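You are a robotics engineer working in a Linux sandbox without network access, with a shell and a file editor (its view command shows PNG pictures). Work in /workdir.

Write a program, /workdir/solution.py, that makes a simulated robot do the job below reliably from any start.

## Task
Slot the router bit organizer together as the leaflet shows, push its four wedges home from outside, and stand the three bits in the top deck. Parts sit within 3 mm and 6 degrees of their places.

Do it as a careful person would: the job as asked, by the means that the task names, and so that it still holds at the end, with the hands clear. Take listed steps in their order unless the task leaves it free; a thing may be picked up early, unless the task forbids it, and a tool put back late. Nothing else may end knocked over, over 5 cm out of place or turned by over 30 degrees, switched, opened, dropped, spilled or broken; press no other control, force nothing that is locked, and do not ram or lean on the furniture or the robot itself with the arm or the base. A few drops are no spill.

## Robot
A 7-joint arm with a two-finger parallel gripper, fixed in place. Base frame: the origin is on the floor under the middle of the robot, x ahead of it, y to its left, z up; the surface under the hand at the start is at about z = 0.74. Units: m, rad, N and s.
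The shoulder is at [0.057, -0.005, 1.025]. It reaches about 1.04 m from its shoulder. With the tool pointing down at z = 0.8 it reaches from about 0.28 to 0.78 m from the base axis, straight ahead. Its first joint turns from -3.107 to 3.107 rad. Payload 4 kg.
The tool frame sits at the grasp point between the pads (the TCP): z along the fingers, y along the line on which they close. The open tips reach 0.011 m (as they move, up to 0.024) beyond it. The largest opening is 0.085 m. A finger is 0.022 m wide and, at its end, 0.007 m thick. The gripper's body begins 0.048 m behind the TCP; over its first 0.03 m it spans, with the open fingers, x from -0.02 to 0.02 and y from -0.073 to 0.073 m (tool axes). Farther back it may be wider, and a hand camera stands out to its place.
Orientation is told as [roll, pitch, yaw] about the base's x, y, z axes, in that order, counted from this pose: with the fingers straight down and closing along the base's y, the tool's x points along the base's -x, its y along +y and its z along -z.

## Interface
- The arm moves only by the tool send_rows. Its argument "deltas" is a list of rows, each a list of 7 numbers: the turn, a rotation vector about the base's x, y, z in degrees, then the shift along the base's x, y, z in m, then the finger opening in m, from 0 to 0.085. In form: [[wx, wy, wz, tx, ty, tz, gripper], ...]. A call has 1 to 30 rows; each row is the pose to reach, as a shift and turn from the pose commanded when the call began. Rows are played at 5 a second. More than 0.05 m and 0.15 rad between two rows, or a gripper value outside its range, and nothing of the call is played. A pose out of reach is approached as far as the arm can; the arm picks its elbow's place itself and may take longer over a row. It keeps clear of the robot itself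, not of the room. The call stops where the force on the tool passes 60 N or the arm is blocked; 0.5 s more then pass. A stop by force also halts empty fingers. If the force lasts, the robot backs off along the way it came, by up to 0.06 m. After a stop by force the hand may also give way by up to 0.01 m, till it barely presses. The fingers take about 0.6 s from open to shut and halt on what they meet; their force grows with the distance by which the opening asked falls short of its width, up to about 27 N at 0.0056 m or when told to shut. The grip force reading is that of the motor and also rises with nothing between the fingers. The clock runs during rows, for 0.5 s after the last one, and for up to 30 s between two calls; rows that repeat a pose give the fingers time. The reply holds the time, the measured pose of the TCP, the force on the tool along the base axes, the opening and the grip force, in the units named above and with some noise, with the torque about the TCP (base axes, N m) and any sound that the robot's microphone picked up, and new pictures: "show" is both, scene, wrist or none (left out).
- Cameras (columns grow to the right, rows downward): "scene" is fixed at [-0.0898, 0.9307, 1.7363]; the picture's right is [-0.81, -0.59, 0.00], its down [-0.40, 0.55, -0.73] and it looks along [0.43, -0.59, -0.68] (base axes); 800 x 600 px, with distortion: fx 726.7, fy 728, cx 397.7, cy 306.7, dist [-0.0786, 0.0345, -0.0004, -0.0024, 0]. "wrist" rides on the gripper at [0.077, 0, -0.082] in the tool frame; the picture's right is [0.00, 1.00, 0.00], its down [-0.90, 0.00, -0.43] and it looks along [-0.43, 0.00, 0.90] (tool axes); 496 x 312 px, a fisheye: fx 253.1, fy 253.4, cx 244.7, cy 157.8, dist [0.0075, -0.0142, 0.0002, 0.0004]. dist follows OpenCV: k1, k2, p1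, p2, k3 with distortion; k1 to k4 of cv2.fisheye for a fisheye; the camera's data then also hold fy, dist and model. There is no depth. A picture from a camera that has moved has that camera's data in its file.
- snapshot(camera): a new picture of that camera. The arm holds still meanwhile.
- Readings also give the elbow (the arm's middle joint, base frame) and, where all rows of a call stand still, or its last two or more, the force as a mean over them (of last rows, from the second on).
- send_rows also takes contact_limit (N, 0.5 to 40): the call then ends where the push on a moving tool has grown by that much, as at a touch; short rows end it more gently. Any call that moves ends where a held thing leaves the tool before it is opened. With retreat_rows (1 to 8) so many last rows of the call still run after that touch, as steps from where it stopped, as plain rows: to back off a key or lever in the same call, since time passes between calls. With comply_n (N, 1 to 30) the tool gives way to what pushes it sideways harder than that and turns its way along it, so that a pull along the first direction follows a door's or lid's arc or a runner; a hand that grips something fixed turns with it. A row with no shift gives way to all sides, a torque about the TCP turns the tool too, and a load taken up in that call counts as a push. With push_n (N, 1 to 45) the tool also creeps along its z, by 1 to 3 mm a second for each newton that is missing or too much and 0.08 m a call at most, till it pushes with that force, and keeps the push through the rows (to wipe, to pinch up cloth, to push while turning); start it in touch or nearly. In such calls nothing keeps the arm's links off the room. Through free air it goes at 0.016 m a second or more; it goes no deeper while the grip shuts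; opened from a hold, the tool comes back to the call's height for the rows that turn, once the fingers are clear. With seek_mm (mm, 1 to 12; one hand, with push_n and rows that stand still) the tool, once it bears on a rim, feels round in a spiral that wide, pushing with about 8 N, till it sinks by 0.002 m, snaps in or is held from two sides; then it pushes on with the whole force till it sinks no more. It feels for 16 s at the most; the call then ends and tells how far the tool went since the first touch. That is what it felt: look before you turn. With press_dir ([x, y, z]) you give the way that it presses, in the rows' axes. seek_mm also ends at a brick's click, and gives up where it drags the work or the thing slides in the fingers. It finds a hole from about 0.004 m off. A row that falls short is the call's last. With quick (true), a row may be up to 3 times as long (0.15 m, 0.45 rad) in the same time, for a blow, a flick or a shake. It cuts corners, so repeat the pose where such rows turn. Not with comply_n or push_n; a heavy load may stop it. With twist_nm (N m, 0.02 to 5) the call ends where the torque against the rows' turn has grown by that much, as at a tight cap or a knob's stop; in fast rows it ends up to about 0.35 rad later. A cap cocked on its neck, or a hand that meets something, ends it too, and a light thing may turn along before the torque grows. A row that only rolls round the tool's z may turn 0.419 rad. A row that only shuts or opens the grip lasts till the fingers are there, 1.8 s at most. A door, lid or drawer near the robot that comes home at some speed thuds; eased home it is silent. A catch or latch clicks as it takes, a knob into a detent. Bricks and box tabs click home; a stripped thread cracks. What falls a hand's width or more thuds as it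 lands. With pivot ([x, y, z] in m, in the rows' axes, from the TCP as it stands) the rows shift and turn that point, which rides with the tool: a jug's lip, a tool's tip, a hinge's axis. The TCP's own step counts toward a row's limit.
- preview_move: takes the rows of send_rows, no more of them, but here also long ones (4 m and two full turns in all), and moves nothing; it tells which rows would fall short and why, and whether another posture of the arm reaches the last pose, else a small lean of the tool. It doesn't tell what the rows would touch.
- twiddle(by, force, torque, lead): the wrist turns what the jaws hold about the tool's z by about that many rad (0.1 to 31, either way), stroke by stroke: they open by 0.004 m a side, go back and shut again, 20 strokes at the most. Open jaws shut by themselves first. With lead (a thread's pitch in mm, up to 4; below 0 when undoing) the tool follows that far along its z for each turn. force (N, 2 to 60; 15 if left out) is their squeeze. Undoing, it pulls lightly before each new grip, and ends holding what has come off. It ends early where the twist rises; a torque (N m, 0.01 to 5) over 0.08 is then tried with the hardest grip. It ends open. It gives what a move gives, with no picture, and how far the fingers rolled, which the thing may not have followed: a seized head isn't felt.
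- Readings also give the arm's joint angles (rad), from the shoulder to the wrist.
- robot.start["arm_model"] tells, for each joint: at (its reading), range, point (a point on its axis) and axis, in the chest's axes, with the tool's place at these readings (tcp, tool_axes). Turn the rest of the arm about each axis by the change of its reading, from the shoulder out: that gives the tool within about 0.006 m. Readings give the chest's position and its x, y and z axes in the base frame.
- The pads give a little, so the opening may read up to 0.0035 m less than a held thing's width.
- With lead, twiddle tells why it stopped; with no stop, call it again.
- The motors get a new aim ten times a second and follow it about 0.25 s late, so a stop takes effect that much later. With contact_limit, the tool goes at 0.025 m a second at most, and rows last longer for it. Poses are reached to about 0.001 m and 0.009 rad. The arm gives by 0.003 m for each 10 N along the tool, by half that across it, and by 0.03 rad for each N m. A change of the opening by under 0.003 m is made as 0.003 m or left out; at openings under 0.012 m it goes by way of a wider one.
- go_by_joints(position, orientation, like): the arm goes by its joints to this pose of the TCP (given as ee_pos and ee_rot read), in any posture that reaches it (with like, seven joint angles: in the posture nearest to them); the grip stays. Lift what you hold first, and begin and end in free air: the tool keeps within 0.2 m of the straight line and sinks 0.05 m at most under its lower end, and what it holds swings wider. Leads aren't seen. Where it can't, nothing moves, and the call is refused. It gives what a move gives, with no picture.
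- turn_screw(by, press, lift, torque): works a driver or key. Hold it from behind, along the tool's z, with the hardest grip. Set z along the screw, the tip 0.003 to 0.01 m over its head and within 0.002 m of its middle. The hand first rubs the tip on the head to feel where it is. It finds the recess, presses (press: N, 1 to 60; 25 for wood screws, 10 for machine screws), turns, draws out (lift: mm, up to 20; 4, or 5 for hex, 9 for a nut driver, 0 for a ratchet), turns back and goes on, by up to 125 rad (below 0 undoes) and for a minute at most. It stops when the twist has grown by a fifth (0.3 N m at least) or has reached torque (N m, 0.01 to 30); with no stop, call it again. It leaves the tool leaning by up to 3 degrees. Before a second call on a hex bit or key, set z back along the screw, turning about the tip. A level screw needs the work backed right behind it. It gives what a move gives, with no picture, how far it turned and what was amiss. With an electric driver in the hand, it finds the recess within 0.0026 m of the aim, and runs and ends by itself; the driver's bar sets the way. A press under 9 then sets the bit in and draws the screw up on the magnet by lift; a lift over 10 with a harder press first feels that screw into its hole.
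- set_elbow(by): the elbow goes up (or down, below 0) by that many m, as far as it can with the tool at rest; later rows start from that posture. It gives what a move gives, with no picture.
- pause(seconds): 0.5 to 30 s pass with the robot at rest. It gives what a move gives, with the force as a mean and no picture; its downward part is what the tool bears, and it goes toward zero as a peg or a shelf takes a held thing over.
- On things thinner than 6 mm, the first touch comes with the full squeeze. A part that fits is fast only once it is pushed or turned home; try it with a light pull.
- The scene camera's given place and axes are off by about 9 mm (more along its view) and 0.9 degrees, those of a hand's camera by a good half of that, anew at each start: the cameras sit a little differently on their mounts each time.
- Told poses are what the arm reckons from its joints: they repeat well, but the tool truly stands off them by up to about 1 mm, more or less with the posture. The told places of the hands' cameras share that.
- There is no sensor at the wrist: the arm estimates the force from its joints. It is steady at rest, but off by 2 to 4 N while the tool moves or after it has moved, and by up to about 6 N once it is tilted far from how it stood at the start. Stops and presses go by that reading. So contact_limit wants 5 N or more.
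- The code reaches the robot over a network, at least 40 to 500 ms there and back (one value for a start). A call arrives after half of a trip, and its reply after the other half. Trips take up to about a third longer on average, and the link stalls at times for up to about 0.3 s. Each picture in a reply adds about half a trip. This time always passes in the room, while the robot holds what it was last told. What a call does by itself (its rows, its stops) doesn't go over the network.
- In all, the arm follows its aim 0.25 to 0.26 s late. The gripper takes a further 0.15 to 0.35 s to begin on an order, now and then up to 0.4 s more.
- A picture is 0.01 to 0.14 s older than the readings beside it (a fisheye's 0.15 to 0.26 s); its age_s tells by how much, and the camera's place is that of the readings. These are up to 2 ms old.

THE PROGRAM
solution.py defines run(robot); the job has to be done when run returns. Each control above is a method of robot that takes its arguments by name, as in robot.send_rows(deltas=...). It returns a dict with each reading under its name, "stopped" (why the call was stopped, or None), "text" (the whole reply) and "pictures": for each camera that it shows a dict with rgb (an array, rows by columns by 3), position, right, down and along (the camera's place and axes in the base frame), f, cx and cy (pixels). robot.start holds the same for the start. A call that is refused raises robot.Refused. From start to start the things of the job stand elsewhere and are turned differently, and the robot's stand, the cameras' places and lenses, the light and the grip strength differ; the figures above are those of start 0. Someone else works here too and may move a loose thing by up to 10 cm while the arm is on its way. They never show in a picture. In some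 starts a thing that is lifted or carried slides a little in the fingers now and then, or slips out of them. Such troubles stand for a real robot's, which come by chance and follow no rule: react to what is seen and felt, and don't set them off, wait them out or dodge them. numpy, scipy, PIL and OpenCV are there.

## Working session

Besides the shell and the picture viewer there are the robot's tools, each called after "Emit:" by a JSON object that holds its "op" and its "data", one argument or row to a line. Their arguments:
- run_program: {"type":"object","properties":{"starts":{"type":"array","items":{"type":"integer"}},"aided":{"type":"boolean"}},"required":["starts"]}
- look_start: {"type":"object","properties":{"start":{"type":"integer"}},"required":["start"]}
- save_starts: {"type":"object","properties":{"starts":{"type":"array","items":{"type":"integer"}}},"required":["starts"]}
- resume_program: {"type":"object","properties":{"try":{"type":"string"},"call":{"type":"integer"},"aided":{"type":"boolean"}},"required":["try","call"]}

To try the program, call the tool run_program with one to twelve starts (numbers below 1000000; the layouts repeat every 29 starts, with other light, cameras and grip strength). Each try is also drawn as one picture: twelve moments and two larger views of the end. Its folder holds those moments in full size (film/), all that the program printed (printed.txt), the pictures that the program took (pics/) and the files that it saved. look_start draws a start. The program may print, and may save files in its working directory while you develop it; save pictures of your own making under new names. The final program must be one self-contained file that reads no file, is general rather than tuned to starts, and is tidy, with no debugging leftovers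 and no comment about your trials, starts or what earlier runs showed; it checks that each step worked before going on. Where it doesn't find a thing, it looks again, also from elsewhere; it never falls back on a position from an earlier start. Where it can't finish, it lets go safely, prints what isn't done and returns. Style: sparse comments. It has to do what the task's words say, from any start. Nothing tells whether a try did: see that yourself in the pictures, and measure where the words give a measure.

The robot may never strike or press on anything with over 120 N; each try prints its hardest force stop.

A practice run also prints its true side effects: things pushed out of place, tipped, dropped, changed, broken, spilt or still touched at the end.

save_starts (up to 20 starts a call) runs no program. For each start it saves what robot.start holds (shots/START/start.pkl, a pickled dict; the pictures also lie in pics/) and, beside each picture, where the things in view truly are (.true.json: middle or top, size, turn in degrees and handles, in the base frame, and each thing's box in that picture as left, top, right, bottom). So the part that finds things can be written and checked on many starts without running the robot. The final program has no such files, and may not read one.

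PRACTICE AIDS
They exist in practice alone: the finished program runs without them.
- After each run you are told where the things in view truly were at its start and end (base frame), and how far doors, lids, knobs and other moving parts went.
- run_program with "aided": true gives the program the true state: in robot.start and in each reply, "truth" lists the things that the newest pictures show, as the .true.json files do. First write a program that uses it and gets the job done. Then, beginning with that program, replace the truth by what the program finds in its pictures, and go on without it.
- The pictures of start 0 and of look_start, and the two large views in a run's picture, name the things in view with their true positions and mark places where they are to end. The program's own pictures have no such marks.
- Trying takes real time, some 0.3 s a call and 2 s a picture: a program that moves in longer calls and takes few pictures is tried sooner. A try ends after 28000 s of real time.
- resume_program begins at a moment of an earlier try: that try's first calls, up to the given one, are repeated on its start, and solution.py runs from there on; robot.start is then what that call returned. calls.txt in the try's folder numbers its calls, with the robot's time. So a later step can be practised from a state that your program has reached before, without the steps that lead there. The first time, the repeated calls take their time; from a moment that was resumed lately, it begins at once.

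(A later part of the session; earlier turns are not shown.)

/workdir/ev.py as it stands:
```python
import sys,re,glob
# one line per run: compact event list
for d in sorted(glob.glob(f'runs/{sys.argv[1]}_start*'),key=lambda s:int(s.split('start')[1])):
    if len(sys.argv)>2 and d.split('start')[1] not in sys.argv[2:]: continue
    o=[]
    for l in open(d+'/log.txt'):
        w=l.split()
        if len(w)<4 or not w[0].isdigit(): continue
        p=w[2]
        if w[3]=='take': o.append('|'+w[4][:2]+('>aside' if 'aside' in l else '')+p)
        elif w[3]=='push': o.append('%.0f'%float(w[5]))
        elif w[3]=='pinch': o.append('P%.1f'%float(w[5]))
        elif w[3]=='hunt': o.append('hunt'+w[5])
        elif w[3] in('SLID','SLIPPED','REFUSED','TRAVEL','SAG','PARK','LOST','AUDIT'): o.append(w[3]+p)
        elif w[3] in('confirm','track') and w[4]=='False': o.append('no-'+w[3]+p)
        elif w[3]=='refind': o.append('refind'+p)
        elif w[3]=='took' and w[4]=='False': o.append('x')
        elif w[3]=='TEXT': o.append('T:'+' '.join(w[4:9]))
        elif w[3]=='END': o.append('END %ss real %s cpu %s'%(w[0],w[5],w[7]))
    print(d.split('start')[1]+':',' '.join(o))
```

Emit:
{"op": "run_program", "data": {
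  "starts": [5,10,11,12,14,15,17,25],
  "aided": true
}}

```text
start 5: the program ran to its end; ended at 898 s after 410 calls; force stops 0; side effects: none; picture: runs/014_start5/film.png
truly, at the start (base frame, m): organizer floor middle [0.501, 0.042, 0.748], turned -101.0 degrees; stepped cheek middle [0.441, 0.345, 0.798], turned -90.0 degrees; stepped cheek middle [0.441, 0.405, 0.798], turned -90.0 degrees; notched rail middle [0.51, 0.491, 0.758], turned -177.0 degrees; drilled deck middle [0.312, -0.108, 0.746], turned -82.0 degrees; locking wedge middle [0.517, -0.326, 0.75], turned -104.0 degrees; locking wedge middle [0.521, -0.138, 0.75], turned 69.0 degrees; drilled deck middle [0.39, -0.2, 0.746], turned -91.0 degrees; locking wedge middle [0.589, -0.362, 0.75], turned 0.0 degrees; locking wedge middle [0.29, -0.272, 0.75], turned 130.0 degrees; red router bit middle [0.646, -0.33, 0.762], turned -133.0 degrees; yellow router bit middle [0.47, -0.151, 0.765], turned 72.0 degrees; blue router bit middle [0.458, -0.275, 0.766], turned 142.0 degrees
truly, at the end (base frame, m): organizer floor middle [0.505, 0.041, 0.748], turned -102.0 degrees; stepped cheek middle [0.517, 0.116, 0.798], turned -102.0 degrees; stepped cheek middle [0.487, -0.031, 0.798], turned -102.0 degrees; notched rail middle [0.454, 0.052, 0.772], turned 78.0 degrees; drilled deck middle [0.536, 0.035, 0.83], turned -102.0 degrees; locking wedge middle [0.462, -0.03, 0.812], turned -101.0 degrees; locking wedge middle [0.494, 0.124, 0.812], turned 78.0 degrees; drilled deck middle [0.478, 0.047, 0.796], turned -102.0 degrees; locking wedge middle [0.552, 0.11, 0.846], turned 78.0 degrees; locking wedge middle [0.52, -0.041, 0.846], turned -102.0 degrees; red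 router bit middle [0.545, 0.076, 0.83], turned -100.0 degrees; yellow router bit middle [0.536, 0.034, 0.833], turned 76.0 degrees; blue router bit middle [0.528, -0.006, 0.834], turned 176.0 degrees; leaflet middle [0.751, 0.033, 0.873], turned -95.0 degrees
The organizer is built and the bits stand in it.

start 10: the program ran to its end; ended at 731 s after 350 calls; force stops 0; side effects: none; picture: runs/014_start10/film.png
truly, at the start (base frame, m): organizer floor middle [0.337, 0.5, 0.748], turned 35.0 degrees; stepped cheek middle [0.174, 0.662, 0.798], turned -45.0 degrees; stepped cheek middle [0.132, 0.705, 0.798], turned -45.0 degrees; notched rail middle [0.147, 0.81, 0.758], turned -136.0 degrees; drilled deck middle [0.469, 0.159, 0.746], turned -37.0 degrees; locking wedge middle [0.483, 0.407, 0.752], turned 10.0 degrees; locking wedge middle [0.742, 0.216, 0.75], turned -171.0 degrees; drilled deck middle [0.5, 0.257, 0.746], turned -46.0 degrees; locking wedge middle [0.27, 0.326, 0.75], turned 23.0 degrees; locking wedge middle [0.599, 0.295, 0.75], turned 137.0 degrees; red router bit middle [0.651, 0.22, 0.762], turned 163.0 degrees; yellow router bit middle [0.656, 0.288, 0.765], turned -52.0 degrees; blue router bit middle [0.555, 0.512, 0.766], turned -160.0 degrees
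truly, at the end (base frame, m): organizer floor middle [0.338, 0.499, 0.748], turned 35.0 degrees; stepped cheek middle [0.279, 0.453, 0.798], turned 35.0 degrees; stepped cheek middle [0.401, 0.54, 0.798], turned 35.0 degrees; notched rail middle [0.369, 0.456, 0.772], turned 35.0 degrees; drilled deck middle [0.32, 0.524, 0.83], turned 35.0 degrees; locking wedge middle [0.417, 0.521, 0.812], turned 35.0 degrees; locking wedge middle [0.291, 0.431, 0.812], turned -145.0 degrees; drilled deck middle [0.355, 0.476, 0.796], turned 35.0 degrees; locking wedge middle [0.256, 0.479, 0.846], turned -148.0 degrees; locking wedge middle [0.383, 0.569, 0.846], turned 35.0 degrees; red router bit middle [0.286, 0.5, 0.83], turned -147.0 degrees; yellow router bit middle [0.321, 0.524, 0.833], turned -16.0 degrees; blue router bit middle [0.355, 0.549, 0.834], turned -139.0 degrees
The organizer is built and the bits stand in it.

start 11: the program ran to its end; ended at 404 s after 212 calls; force stops 0; side effects: none; picture: runs/014_start11/film.png
truly, at the start (base frame, m): organizer floor middle [0.499, 0.072, 0.748], turned 113.0 degrees; stepped cheek middle [0.492, 0.345, 0.798], turned -90.0 degrees; stepped cheek middle [0.492, 0.405, 0.798], turned -90.0 degrees; notched rail middle [0.456, 0.499, 0.758], turned 168.0 degrees; drilled deck middle [0.348, -0.32, 0.746], turned 100.0 degrees; locking wedge middle [0.568, -0.112, 0.75], turned -131.0 degrees; locking wedge middle [0.567, -0.401, 0.75], turned 1.0 degrees; drilled deck middle [0.441, -0.187, 0.746], turned -98.0 degrees; locking wedge middle [0.335, 0.088, 0.75], turned -84.0 degrees; locking wedge middle [0.797, -0.178, 0.75], turned -14.0 degrees; red router bit middle [0.512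, -0.361, 0.762], turned 10.0 degrees; yellow router bit middle [0.512, -0.228, 0.765], turned 116.0 degrees; blue router bit middle [0.522, -0.119, 0.766], turned -128.0 degrees
truly, at the end (base frame, m): organizer floor middle [0.498, 0.071, 0.748], turned 113.0 degrees; stepped cheek middle [0.465, 0.139, 0.799], turned -67.0 degrees; stepped cheek middle [0.342, 0.427, 0.753], turned 180.0 degrees; notched rail middle [0.456, 0.499, 0.758], turned 168.0 degrees; drilled deck middle [0.348, -0.32, 0.746], turned 100.0 degrees; locking wedge middle [0.568, -0.112, 0.75], turned -131.0 degrees; locking wedge middle [0.567, -0.401, 0.75], turned 1.0 degrees; drilled deck middle [0.441, -0.187, 0.746], turned -98.0 degrees; locking wedge middle [0.335, 0.088, 0.75], turned -84.0 degrees; locking wedge middle [0.797, -0.178, 0.75], turned -14.0 degrees; red router bit middle [0.512, -0.361, 0.762], turned 10.0 degrees; yellow router bit middle [0.512, -0.228, 0.765], turned 116.0 degrees; blue router bit middle [0.522, -0.119, 0.766], turned -128.0 degrees
Stopped: the right cheek would not go in.
Not done: right cheek, rail, lower deck, top deck, lower wedge of the left cheek, lower wedge of the right cheek, top wedge of the left cheek, top wedge of the right cheek, red bit, yellow bit, blue bit

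start 12: the program ran to its end; ended at 1033 s after 508 calls; force stops 0; side effects: none; picture: runs/014_start12/film.png
truly, at the start (base frame, m): organizer floor middle [0.535, 0.133, 0.748], turned -8.0 degrees; stepped cheek middle [0.491, 0.295, 0.798], turned -90.0 degrees; stepped cheek middle [0.491, 0.355, 0.798], turned -90.0 degrees; notched rail middle [0.417, 0.521, 0.758], turned 168.0 degrees; drilled deck middle [0.539, -0.424, 0.746], turned 104.0 degrees; locking wedge middle [0.339, -0.157, 0.75], turned -66.0 degrees; locking wedge middle [0.474, -0.043, 0.752], turned -171.0 degrees; drilled deck middle [0.411, -0.323, 0.746], turned -95.0 degrees; locking wedge middle [0.47, -0.137, 0.75], turned 78.0 degrees; locking wedge middle [0.506, -0.252, 0.75], turned -33.0 degrees; red router bit middle [0.515, -0.145, 0.762], turned -109.0 degrees; yellow router bit middle [0.571, -0.211, 0.765], turned -148.0 degrees; blue router bit middle [0.64, -0.114, 0.766], turned 161.0 degrees
truly, at the end (base frame, m): organizer floor middle [0.532, 0.132, 0.748], turned -8.0 degrees; stepped cheek middle [0.457, 0.139, 0.798], turned -8.0 degrees; stepped cheek middle [0.606, 0.118, 0.798], turned -8.0 degrees; notched rail middle [0.524, 0.08, 0.772], turned 172.0 degrees; drilled deck middle [0.528, 0.105, 0.796], turned 172.0 degrees; locking wedge middle [0.459, 0.173, 0.846], turned 171.0 degrees; locking wedge middle [0.45, 0.115, 0.812], turned 172.0 degrees; drilled deck middle [0.536, 0.163, 0.83], turned -8.0 degrees; locking wedge middle [0.613, 0.152, 0.846], turned -8.0 degrees; locking wedge middle [0.605, 0.094, 0.812], turned -8.0 degrees; red router bit middle [0.494, 0.169, 0.83], turned -72.0 degrees; yellow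 router bit middle [0.536, 0.164, 0.833], turned -111.0 degrees; blue router bit middle [0.378, 0.455, 0.748], turned -38.0 degrees
Stopped: the blue bit would not go in.
Not done: blue bit

start 14: the program ran to its end; ended at 804 s after 402 calls; force stops 0; side effects: none; picture: runs/014_start14/film.png
truly, at the start (base frame, m): organizer floor middle [0.285, 0.464, 0.748], turned 169.0 degrees; stepped cheek middle [0.174, 0.591, 0.798], turned -45.0 degrees; stepped cheek middle [0.132, 0.634, 0.798], turned -45.0 degrees; notched rail middle [-0.01, 0.658, 0.758], turned 39.0 degrees; drilled deck middle [0.5, 0.078, 0.746], turned 137.0 degrees; locking wedge middle [0.75, 0.202, 0.75], turned -71.0 degrees; locking wedge middle [0.441, 0.341, 0.752], turned 139.0 degrees; drilled deck middle [0.561, 0.199, 0.746], turned -35.0 degrees; locking wedge middle [0.478, 0.389, 0.752], turned 163.0 degrees; locking wedge middle [0.667, 0.208, 0.75], turned -152.0 degrees; red router bit middle [0.77, 0.277, 0.762], turned -136.0 degrees; yellow router bit middle [0.394, 0.271, 0.767], turned -91.0 degrees; blue router bit middle [0.384, 0.327, 0.768], turned 111.0 degrees
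truly, at the end (base frame, m): organizer floor middle [0.286, 0.463, 0.748], turned 169.0 degrees; stepped cheek middle [0.212, 0.474, 0.798], turned -11.0 degrees; stepped cheek middle [0.359, 0.446, 0.798], turned -11.0 degrees; notched rail middle [0.276, 0.412, 0.772], turned -11.0 degrees; drilled deck middle [0.292, 0.494, 0.83], turned 169.0 degrees; locking wedge middle [0.368, 0.48, 0.846], turned -11.0 degrees; locking wedge middle [0.216, 0.508, 0.846], turned 169.0 degrees; drilled deck middle [0.281, 0.436, 0.796], turned -11.0 degrees; locking wedge middle [0.204, 0.45, 0.812], turned 169.0 degrees; locking wedge middle [0.358, 0.421, 0.812], turned -11.0 degrees; red router bit middle [0.251, 0.502, 0.83], turned 148.0 degrees; yellow router bit middle [0.292, 0.494, 0.833], turned -72.0 degrees; blue router bit middle [0.333, 0.487, 0.834], turned 131.0 degrees; leaflet middle [0.61, 0.611, 0.873], turned -49.0 degrees
The organizer is built and the bits stand in it.

start 15: the program ran to its end; ended at 1116 s after 541 calls; force stops 0; side effects: none; picture: runs/014_start15/film.png
truly, at the start (base frame, m): organizer floor middle [0.365, 0.411, 0.748], turned 164.0 degrees; stepped cheek middle [0.21, 0.485, 0.798], turned -45.0 degrees; stepped cheek middle [0.167, 0.528, 0.798], turned -45.0 degrees; notched rail middle [0.064, 0.691, 0.758], turned -136.0 degrees; drilled deck middle [0.483, 0.016, 0.746], turned -51.0 degrees; locking wedge middle [0.79, 0.064, 0.75], turned 179.0 degrees; locking wedge middle [0.571, 0.318, 0.75], turned -5.0 degrees; drilled deck middle [0.622, 0.114, 0.746], turned -62.0 degrees; locking wedge middle [0.249, 0.246, 0.75], turned 76.0 degrees; locking wedge middle [0.313, 0.222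, 0.751], turned 20.0 degrees; red router bit middle [0.768, 0.24, 0.762], turned -71.0 degrees; yellow router bit middle [0.483, 0.237, 0.767], turned 180.0 degrees; blue router bit middle [0.546, 0.159, 0.751], turned 127.0 degrees; leaflet middle [0.625, 0.535, 0.873], turned -37.0 degrees
truly, at the end (base frame, m): organizer floor middle [0.364, 0.41, 0.748], turned 164.0 degrees; stepped cheek middle [0.291, 0.427, 0.798], turned -16.0 degrees; stepped cheek middle [0.435, 0.386, 0.798], turned -16.0 degrees; notched rail middle [0.35, 0.359, 0.772], turned 164.0 degrees; drilled deck middle [0.372, 0.44, 0.83], turned -16.0 degrees; locking wedge middle [0.281, 0.404, 0.812], turned 164.0 degrees; locking wedge middle [0.431, 0.362, 0.812], turned -16.0 degrees; drilled deck middle [0.356, 0.383, 0.796], turned -16.0 degrees; locking wedge middle [0.298, 0.461, 0.846], turned 164.0 degrees; locking wedge middle [0.447, 0.419, 0.846], turned -16.0 degrees; red router bit middle [0.332, 0.452, 0.83], turned -72.0 degrees; yellow router bit middle [0.372, 0.44, 0.833], turned -151.0 degrees; blue router bit middle [0.58, 0.071, 0.748], turned 98.0 degrees
Stopped: the blue bit would not go in.
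Not done: blue bit

start 17: the program ran to its end; ended at 1374 s after 674 calls; force stops 0; side effects: none; picture: runs/014_start17/film.png
truly, at the start (base frame, m): organizer floor middle [0.343, 0.507, 0.748], turned -47.0 degrees; stepped cheek middle [0.21, 0.627, 0.798], turned -45.0 degrees; stepped cheek middle [0.167, 0.669, 0.798], turned -45.0 degrees; notched rail middle [0.002, 0.722, 0.758], turned -72.0 degrees; drilled deck middle [0.535, 0.105, 0.746], turned -50.0 degrees; locking wedge middle [0.431, 0.576, 0.75], turned -37.0 degrees; locking wedge middle [0.42, 0.36, 0.752], turned 104.0 degrees; drilled deck middle [0.551, 0.208, 0.746], turned -43.0 degrees; locking wedge middle [0.566, 0.292, 0.75], turned 6.0 degrees; locking wedge middle [0.767, 0.421, 0.75], turned 134.0 degrees; red router bit middle [0.761, 0.176, 0.762], turned 27.0 degrees; yellow router bit middle [0.808, 0.364, 0.765], turned 38.0 degrees; blue router bit middle [0.677, 0.277, 0.766], turned 65.0 degrees
truly, at the end (base frame, m): organizer floor middle [0.343, 0.506, 0.748], turned -47.0 degrees; stepped cheek middle [0.29, 0.559, 0.798], turned -47.0 degrees; stepped cheek middle [0.392, 0.449, 0.798], turned -47.0 degrees; notched rail middle [0.305, 0.471, 0.772], turned -47.0 degrees; drilled deck middle [0.366, 0.528, 0.83], turned -47.0 degrees; locking wedge middle [0.312, 0.585, 0.846], turned 133.0 degrees; locking wedge middle [0.27, 0.545, 0.812], turned 133.0 degrees; drilled deck middle [0.323, 0.488, 0.796], turned -47.0 degrees; locking wedge middle [0.377, 0.431, 0.812], turned -47.0 degrees; locking wedge middle [0.419, 0.471, 0.846], turned -47.0 degrees; red router bit middle [0.338, 0.559, 0.83], turned 69.0 degrees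; yellow router bit middle [0.354, 0.544, 0.845], turned 144.0 degrees; blue router bit middle [0.394, 0.497, 0.834], turned 83.0 degrees; leaflet middle [0.579, 0.684, 0.873], turned -40.0 degrees
Stopped: the yellow bit lies where it cannot be gripped.
Not done: yellow bit

start 25: the program ran to its end; ended at 481 s after 251 calls; force stops 0; side effects: bits wedge1 on the floor; picture: runs/014_start25/film.png
truly, at the start (base frame, m): organizer floor middle [0.285, 0.467, 0.748], turned 48.0 degrees; stepped cheek middle [0.139, 0.627, 0.798], turned -45.0 degrees; stepped cheek middle [0.097, 0.669, 0.798], turned -45.0 degrees; notched rail middle [-0.004, 0.705, 0.758], turned -165.0 degrees; drilled deck middle [0.471, 0.081, 0.746], turned -67.0 degrees; locking wedge middle [0.454, 0.477, 0.751], turned -156.0 degrees; locking wedge middle [0.412, 0.349, 0.752], turned -161.0 degrees; drilled deck middle [0.511, 0.206, 0.746], turned -48.0 degrees; locking wedge middle [0.276, 0.257, 0.75], turned -160.0 degrees; locking wedge middle [0.511, 0.444, 0.75], turned -124.0 degrees; red router bit middle [0.637, 0.431, 0.762], turned 159.0 degrees; yellow router bit middle [0.686, 0.238, 0.765], turned -172.0 degrees; blue router bit middle [0.507, 0.291, 0.766], turned 125.0 degrees
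truly, at the end (base frame, m): organizer floor middle [0.304, 0.481, 0.748], turned 50.0 degrees; stepped cheek middle [0.177, 0.515, 0.798], turned -11.0 degrees; stepped cheek middle [0.323, 0.487, 0.81], turned -11.0 degrees; notched rail middle [0.243, 0.453, 0.777], turned -11.0 degrees; drilled deck middle [0.254, 0.536, 0.835], turned -11.0 degrees; locking wedge middle [0.135, 0.457, 0.746], turned 65.0 degrees; locking wedge middle [-0.333, 0.039, 0.01], turned -152.0 degrees; drilled deck middle [0.246, 0.477, 0.801], turned -11.0 degrees; locking wedge middle [0.276, 0.257, 0.75], turned -160.0 degrees; locking wedge middle [0.511, 0.444, 0.75], turned -124.0 degrees; red router bit middle [0.637, 0.431, 0.762], turned 159.0 degrees; yellow router bit middle [0.686, 0.238, 0.765], turned -172.0 degrees; blue router bit middle [0.507, 0.291, 0.766], turned 125.0 degrees; leaflet middle [0.586, 0.633, 0.873], turned -44.0 degrees
Stopped: the organizer was lost from sight.
Not done: lower wedge of the right cheek, top wedge of the left cheek, top wedge of the right cheek, red bit, yellow bit, blue bit
```

```bash
cd /workdir; python ev.py 014
```

```text
5: |chp9 2 |chp18 1 |rap27 16 -0 SLIDp34 SLIDp35 17 -1 SLIDp37 18 18 18 -0 |dep41 -0 |dep50 -0 |wep59 12 P29.6 |wep69 12 P29.6 |wep79 13 no-trackp86 SAGp90 13 P29.6 |wep95 12 P29.6 |blp105 1 |yep114 SLIPPEDp118 refindp121 |yep121 1 |rep130 1 AUDITp139 END 898s real 803 cpu 77
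10: |chp9 1 |chp18 SLIDp23 0 |rap27 SLIDp32 SLIDp33 1 |dep36 -0 |dep45 0 |wep54 12 P29.6 |wep64 11 P29.6 |wep74 12 P29.6 |wep84 12 P29.6 |yep94 1 |rep103 -0 |blp112 1 1 AUDITp124 END 731s real 707 cpu 75
11: |chp9 12 12 1 |chp18 SLIPPEDp22 hunt0.68 refindp25 |ch>asidep25 |chp30 x |chp31 no-confirmp34 x |chp34 no-confirmp37 x |chp37 no-confirmp40 x |chp40 no-confirmp43 x |chp43 no-confirmp46 x |chp46 no-confirmp49 x |chp49 no-confirmp52 x |chp52 no-confirmp55 x |chp55 no-confirmp58 x |chp58 no-confirmp61 x |chp61 no-confirmp64 x |chp64 no-confirmp67 x END 404s real 379 cpu 46
12: |chp9 1 |chp18 1 |rap27 0 |dep36 -0 |dep45 1 |wep54 13 P29.6 |wep64 12 P29.6 |wep74 12 P29.6 |wep84 14 no-confirmp93 refindp96 P29.6 |rep97 1 |yep106 2 |blp115 T:heard: thud SLIPPEDp119 refindp122 |bl>asidep122 no-confirmp123 refindp126 x |bl>asidep126 no-confirmp127 refindp130 x |bl>asidep130 no-confirmp132 refindp135 x |bl>asidep135 no-confirmp136 refindp139 x |bl>asidep139 no-confirmp140 refindp143 x |bl>asidep143 no-confirmp144 refindp147 x |bl>asidep147 no-confirmp149 refindp152 x |bl>asidep152 no-confirmp153 refindp156 x |bl>asidep156 no-confirmp159 x |bl>asidep159 |blp164 x |blp167 no-confirmp168 refindp171 x |bl>asidep171 no-confirmp172 refindp175 x |bl>asidep175 no-confirmp176 refindp179 x |bl>asidep179 no-confirmp180 refindp183 x |bl>asidep183 no-confirmp184 refindp187 x END 1033s real 901 cpu 131
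14: |chp9 1 |chp18 1 |rap27 0 |dep36 0 |dep45 0 |wep54 12 P29.6 |wep64 SLIPPEDp68 refindp71 |wep71 12 P29.6 |wep81 SLIPPEDp85 refindp88 |wep88 13 P29.6 |wep98 12 P29.6 |yep108 1 |blp117 3 3 -0 |rep126 SLIPPEDp130 refindp133 |rep133 1 AUDITp142 END 804s real 765 cpu 83
15: |chp9 1 |chp18 1 |rap27 -1 |dep36 -0 |dep45 0 |wep54 13 P29.7 |wep64 12 P29.7 |wep74 12 P29.7 |wep84 13 P29.7 |yep94 1 |rep103 1 |bl>asidep112 no-confirmp113 refindp116 x |bl>asidep116 |bl>asidep121 |bl>asidep126 |blp131 x |bl>asidep134 no-confirmp135 refindp138 x |bl>asidep138 no-confirmp140 refindp143 x |bl>asidep143 no-confirmp146 x |bl>asidep146 no-confirmp148 refindp151 x |bl>asidep151 no-confirmp153 refindp156 x |bl>asidep156 no-confirmp158 refindp161 x |bl>asidep161 SLIPPEDp165 refindp168 |bl>asidep168 no-confirmp170 refindp173 x |bl>asidep173 no-confirmp175 refindp178 x |bl>asidep178 no-confirmp180 refindp183 x |bl>asidep183 no-confirmp185 refindp188 x |bl>asidep188 no-confirmp190 refindp193 x END 1116s real 939 cpu 116
17: |chp9 1 |chp18 -0 |rap27 -1 SLIDp34 -1 |dep38 0 |dep47 -0 |wep56 13 P29.7 |wep66 11 no-trackp73 12 no-trackp79 12 P29.7 |we>asidep88 |wep93 T:heard: thud SLIPPEDp97 refindp100 |we>asidep100 |wep105 12 P29.7 |we>asidep115 |wep120 12 P29.7 |blp130 1 |rep139 29 2 |yep148 T:heard: thud SLIPPEDp152 refindp155 |yep155 T:out of reach, approached as T:out of reach, approached as T:out of reach, approached as T:out of reach, approached as TRAVELp156 x |ye>asidep156 |yep161 no-confirmp163 refindp166 x |yep166 x |yep169 no-confirmp170 REFUSEDp173 refindp179 x |yep179 no-confirmp180 refindp183 x |yep183 x |yep186 no-confirmp187 refindp190 x |ye>asidep190 no-confirmp191 refindp194 x |ye>asidep194 |ye>asidep199 no-confirmp200 refindp203 x |yep203 x |yep206 no-confirmp207 refindp210 x |yep210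 29 29 29 29 29 29 29 29 SLIDp218 SLIPPEDp219 refindp222 END 1374s real 1174 cpu 155
25: |chp9 SLIDp14 1 |chp18 1 |rap27 18 18 17 1 SLIDp34 |dep36 -1 |dep45 0 |wep54 12 P29.6 |wep64 12 |wep73 no-trackp78 T:heard: thud, thud no-trackp81 T:heard: thud no-trackp90 END 481s real 547 cpu 83
```

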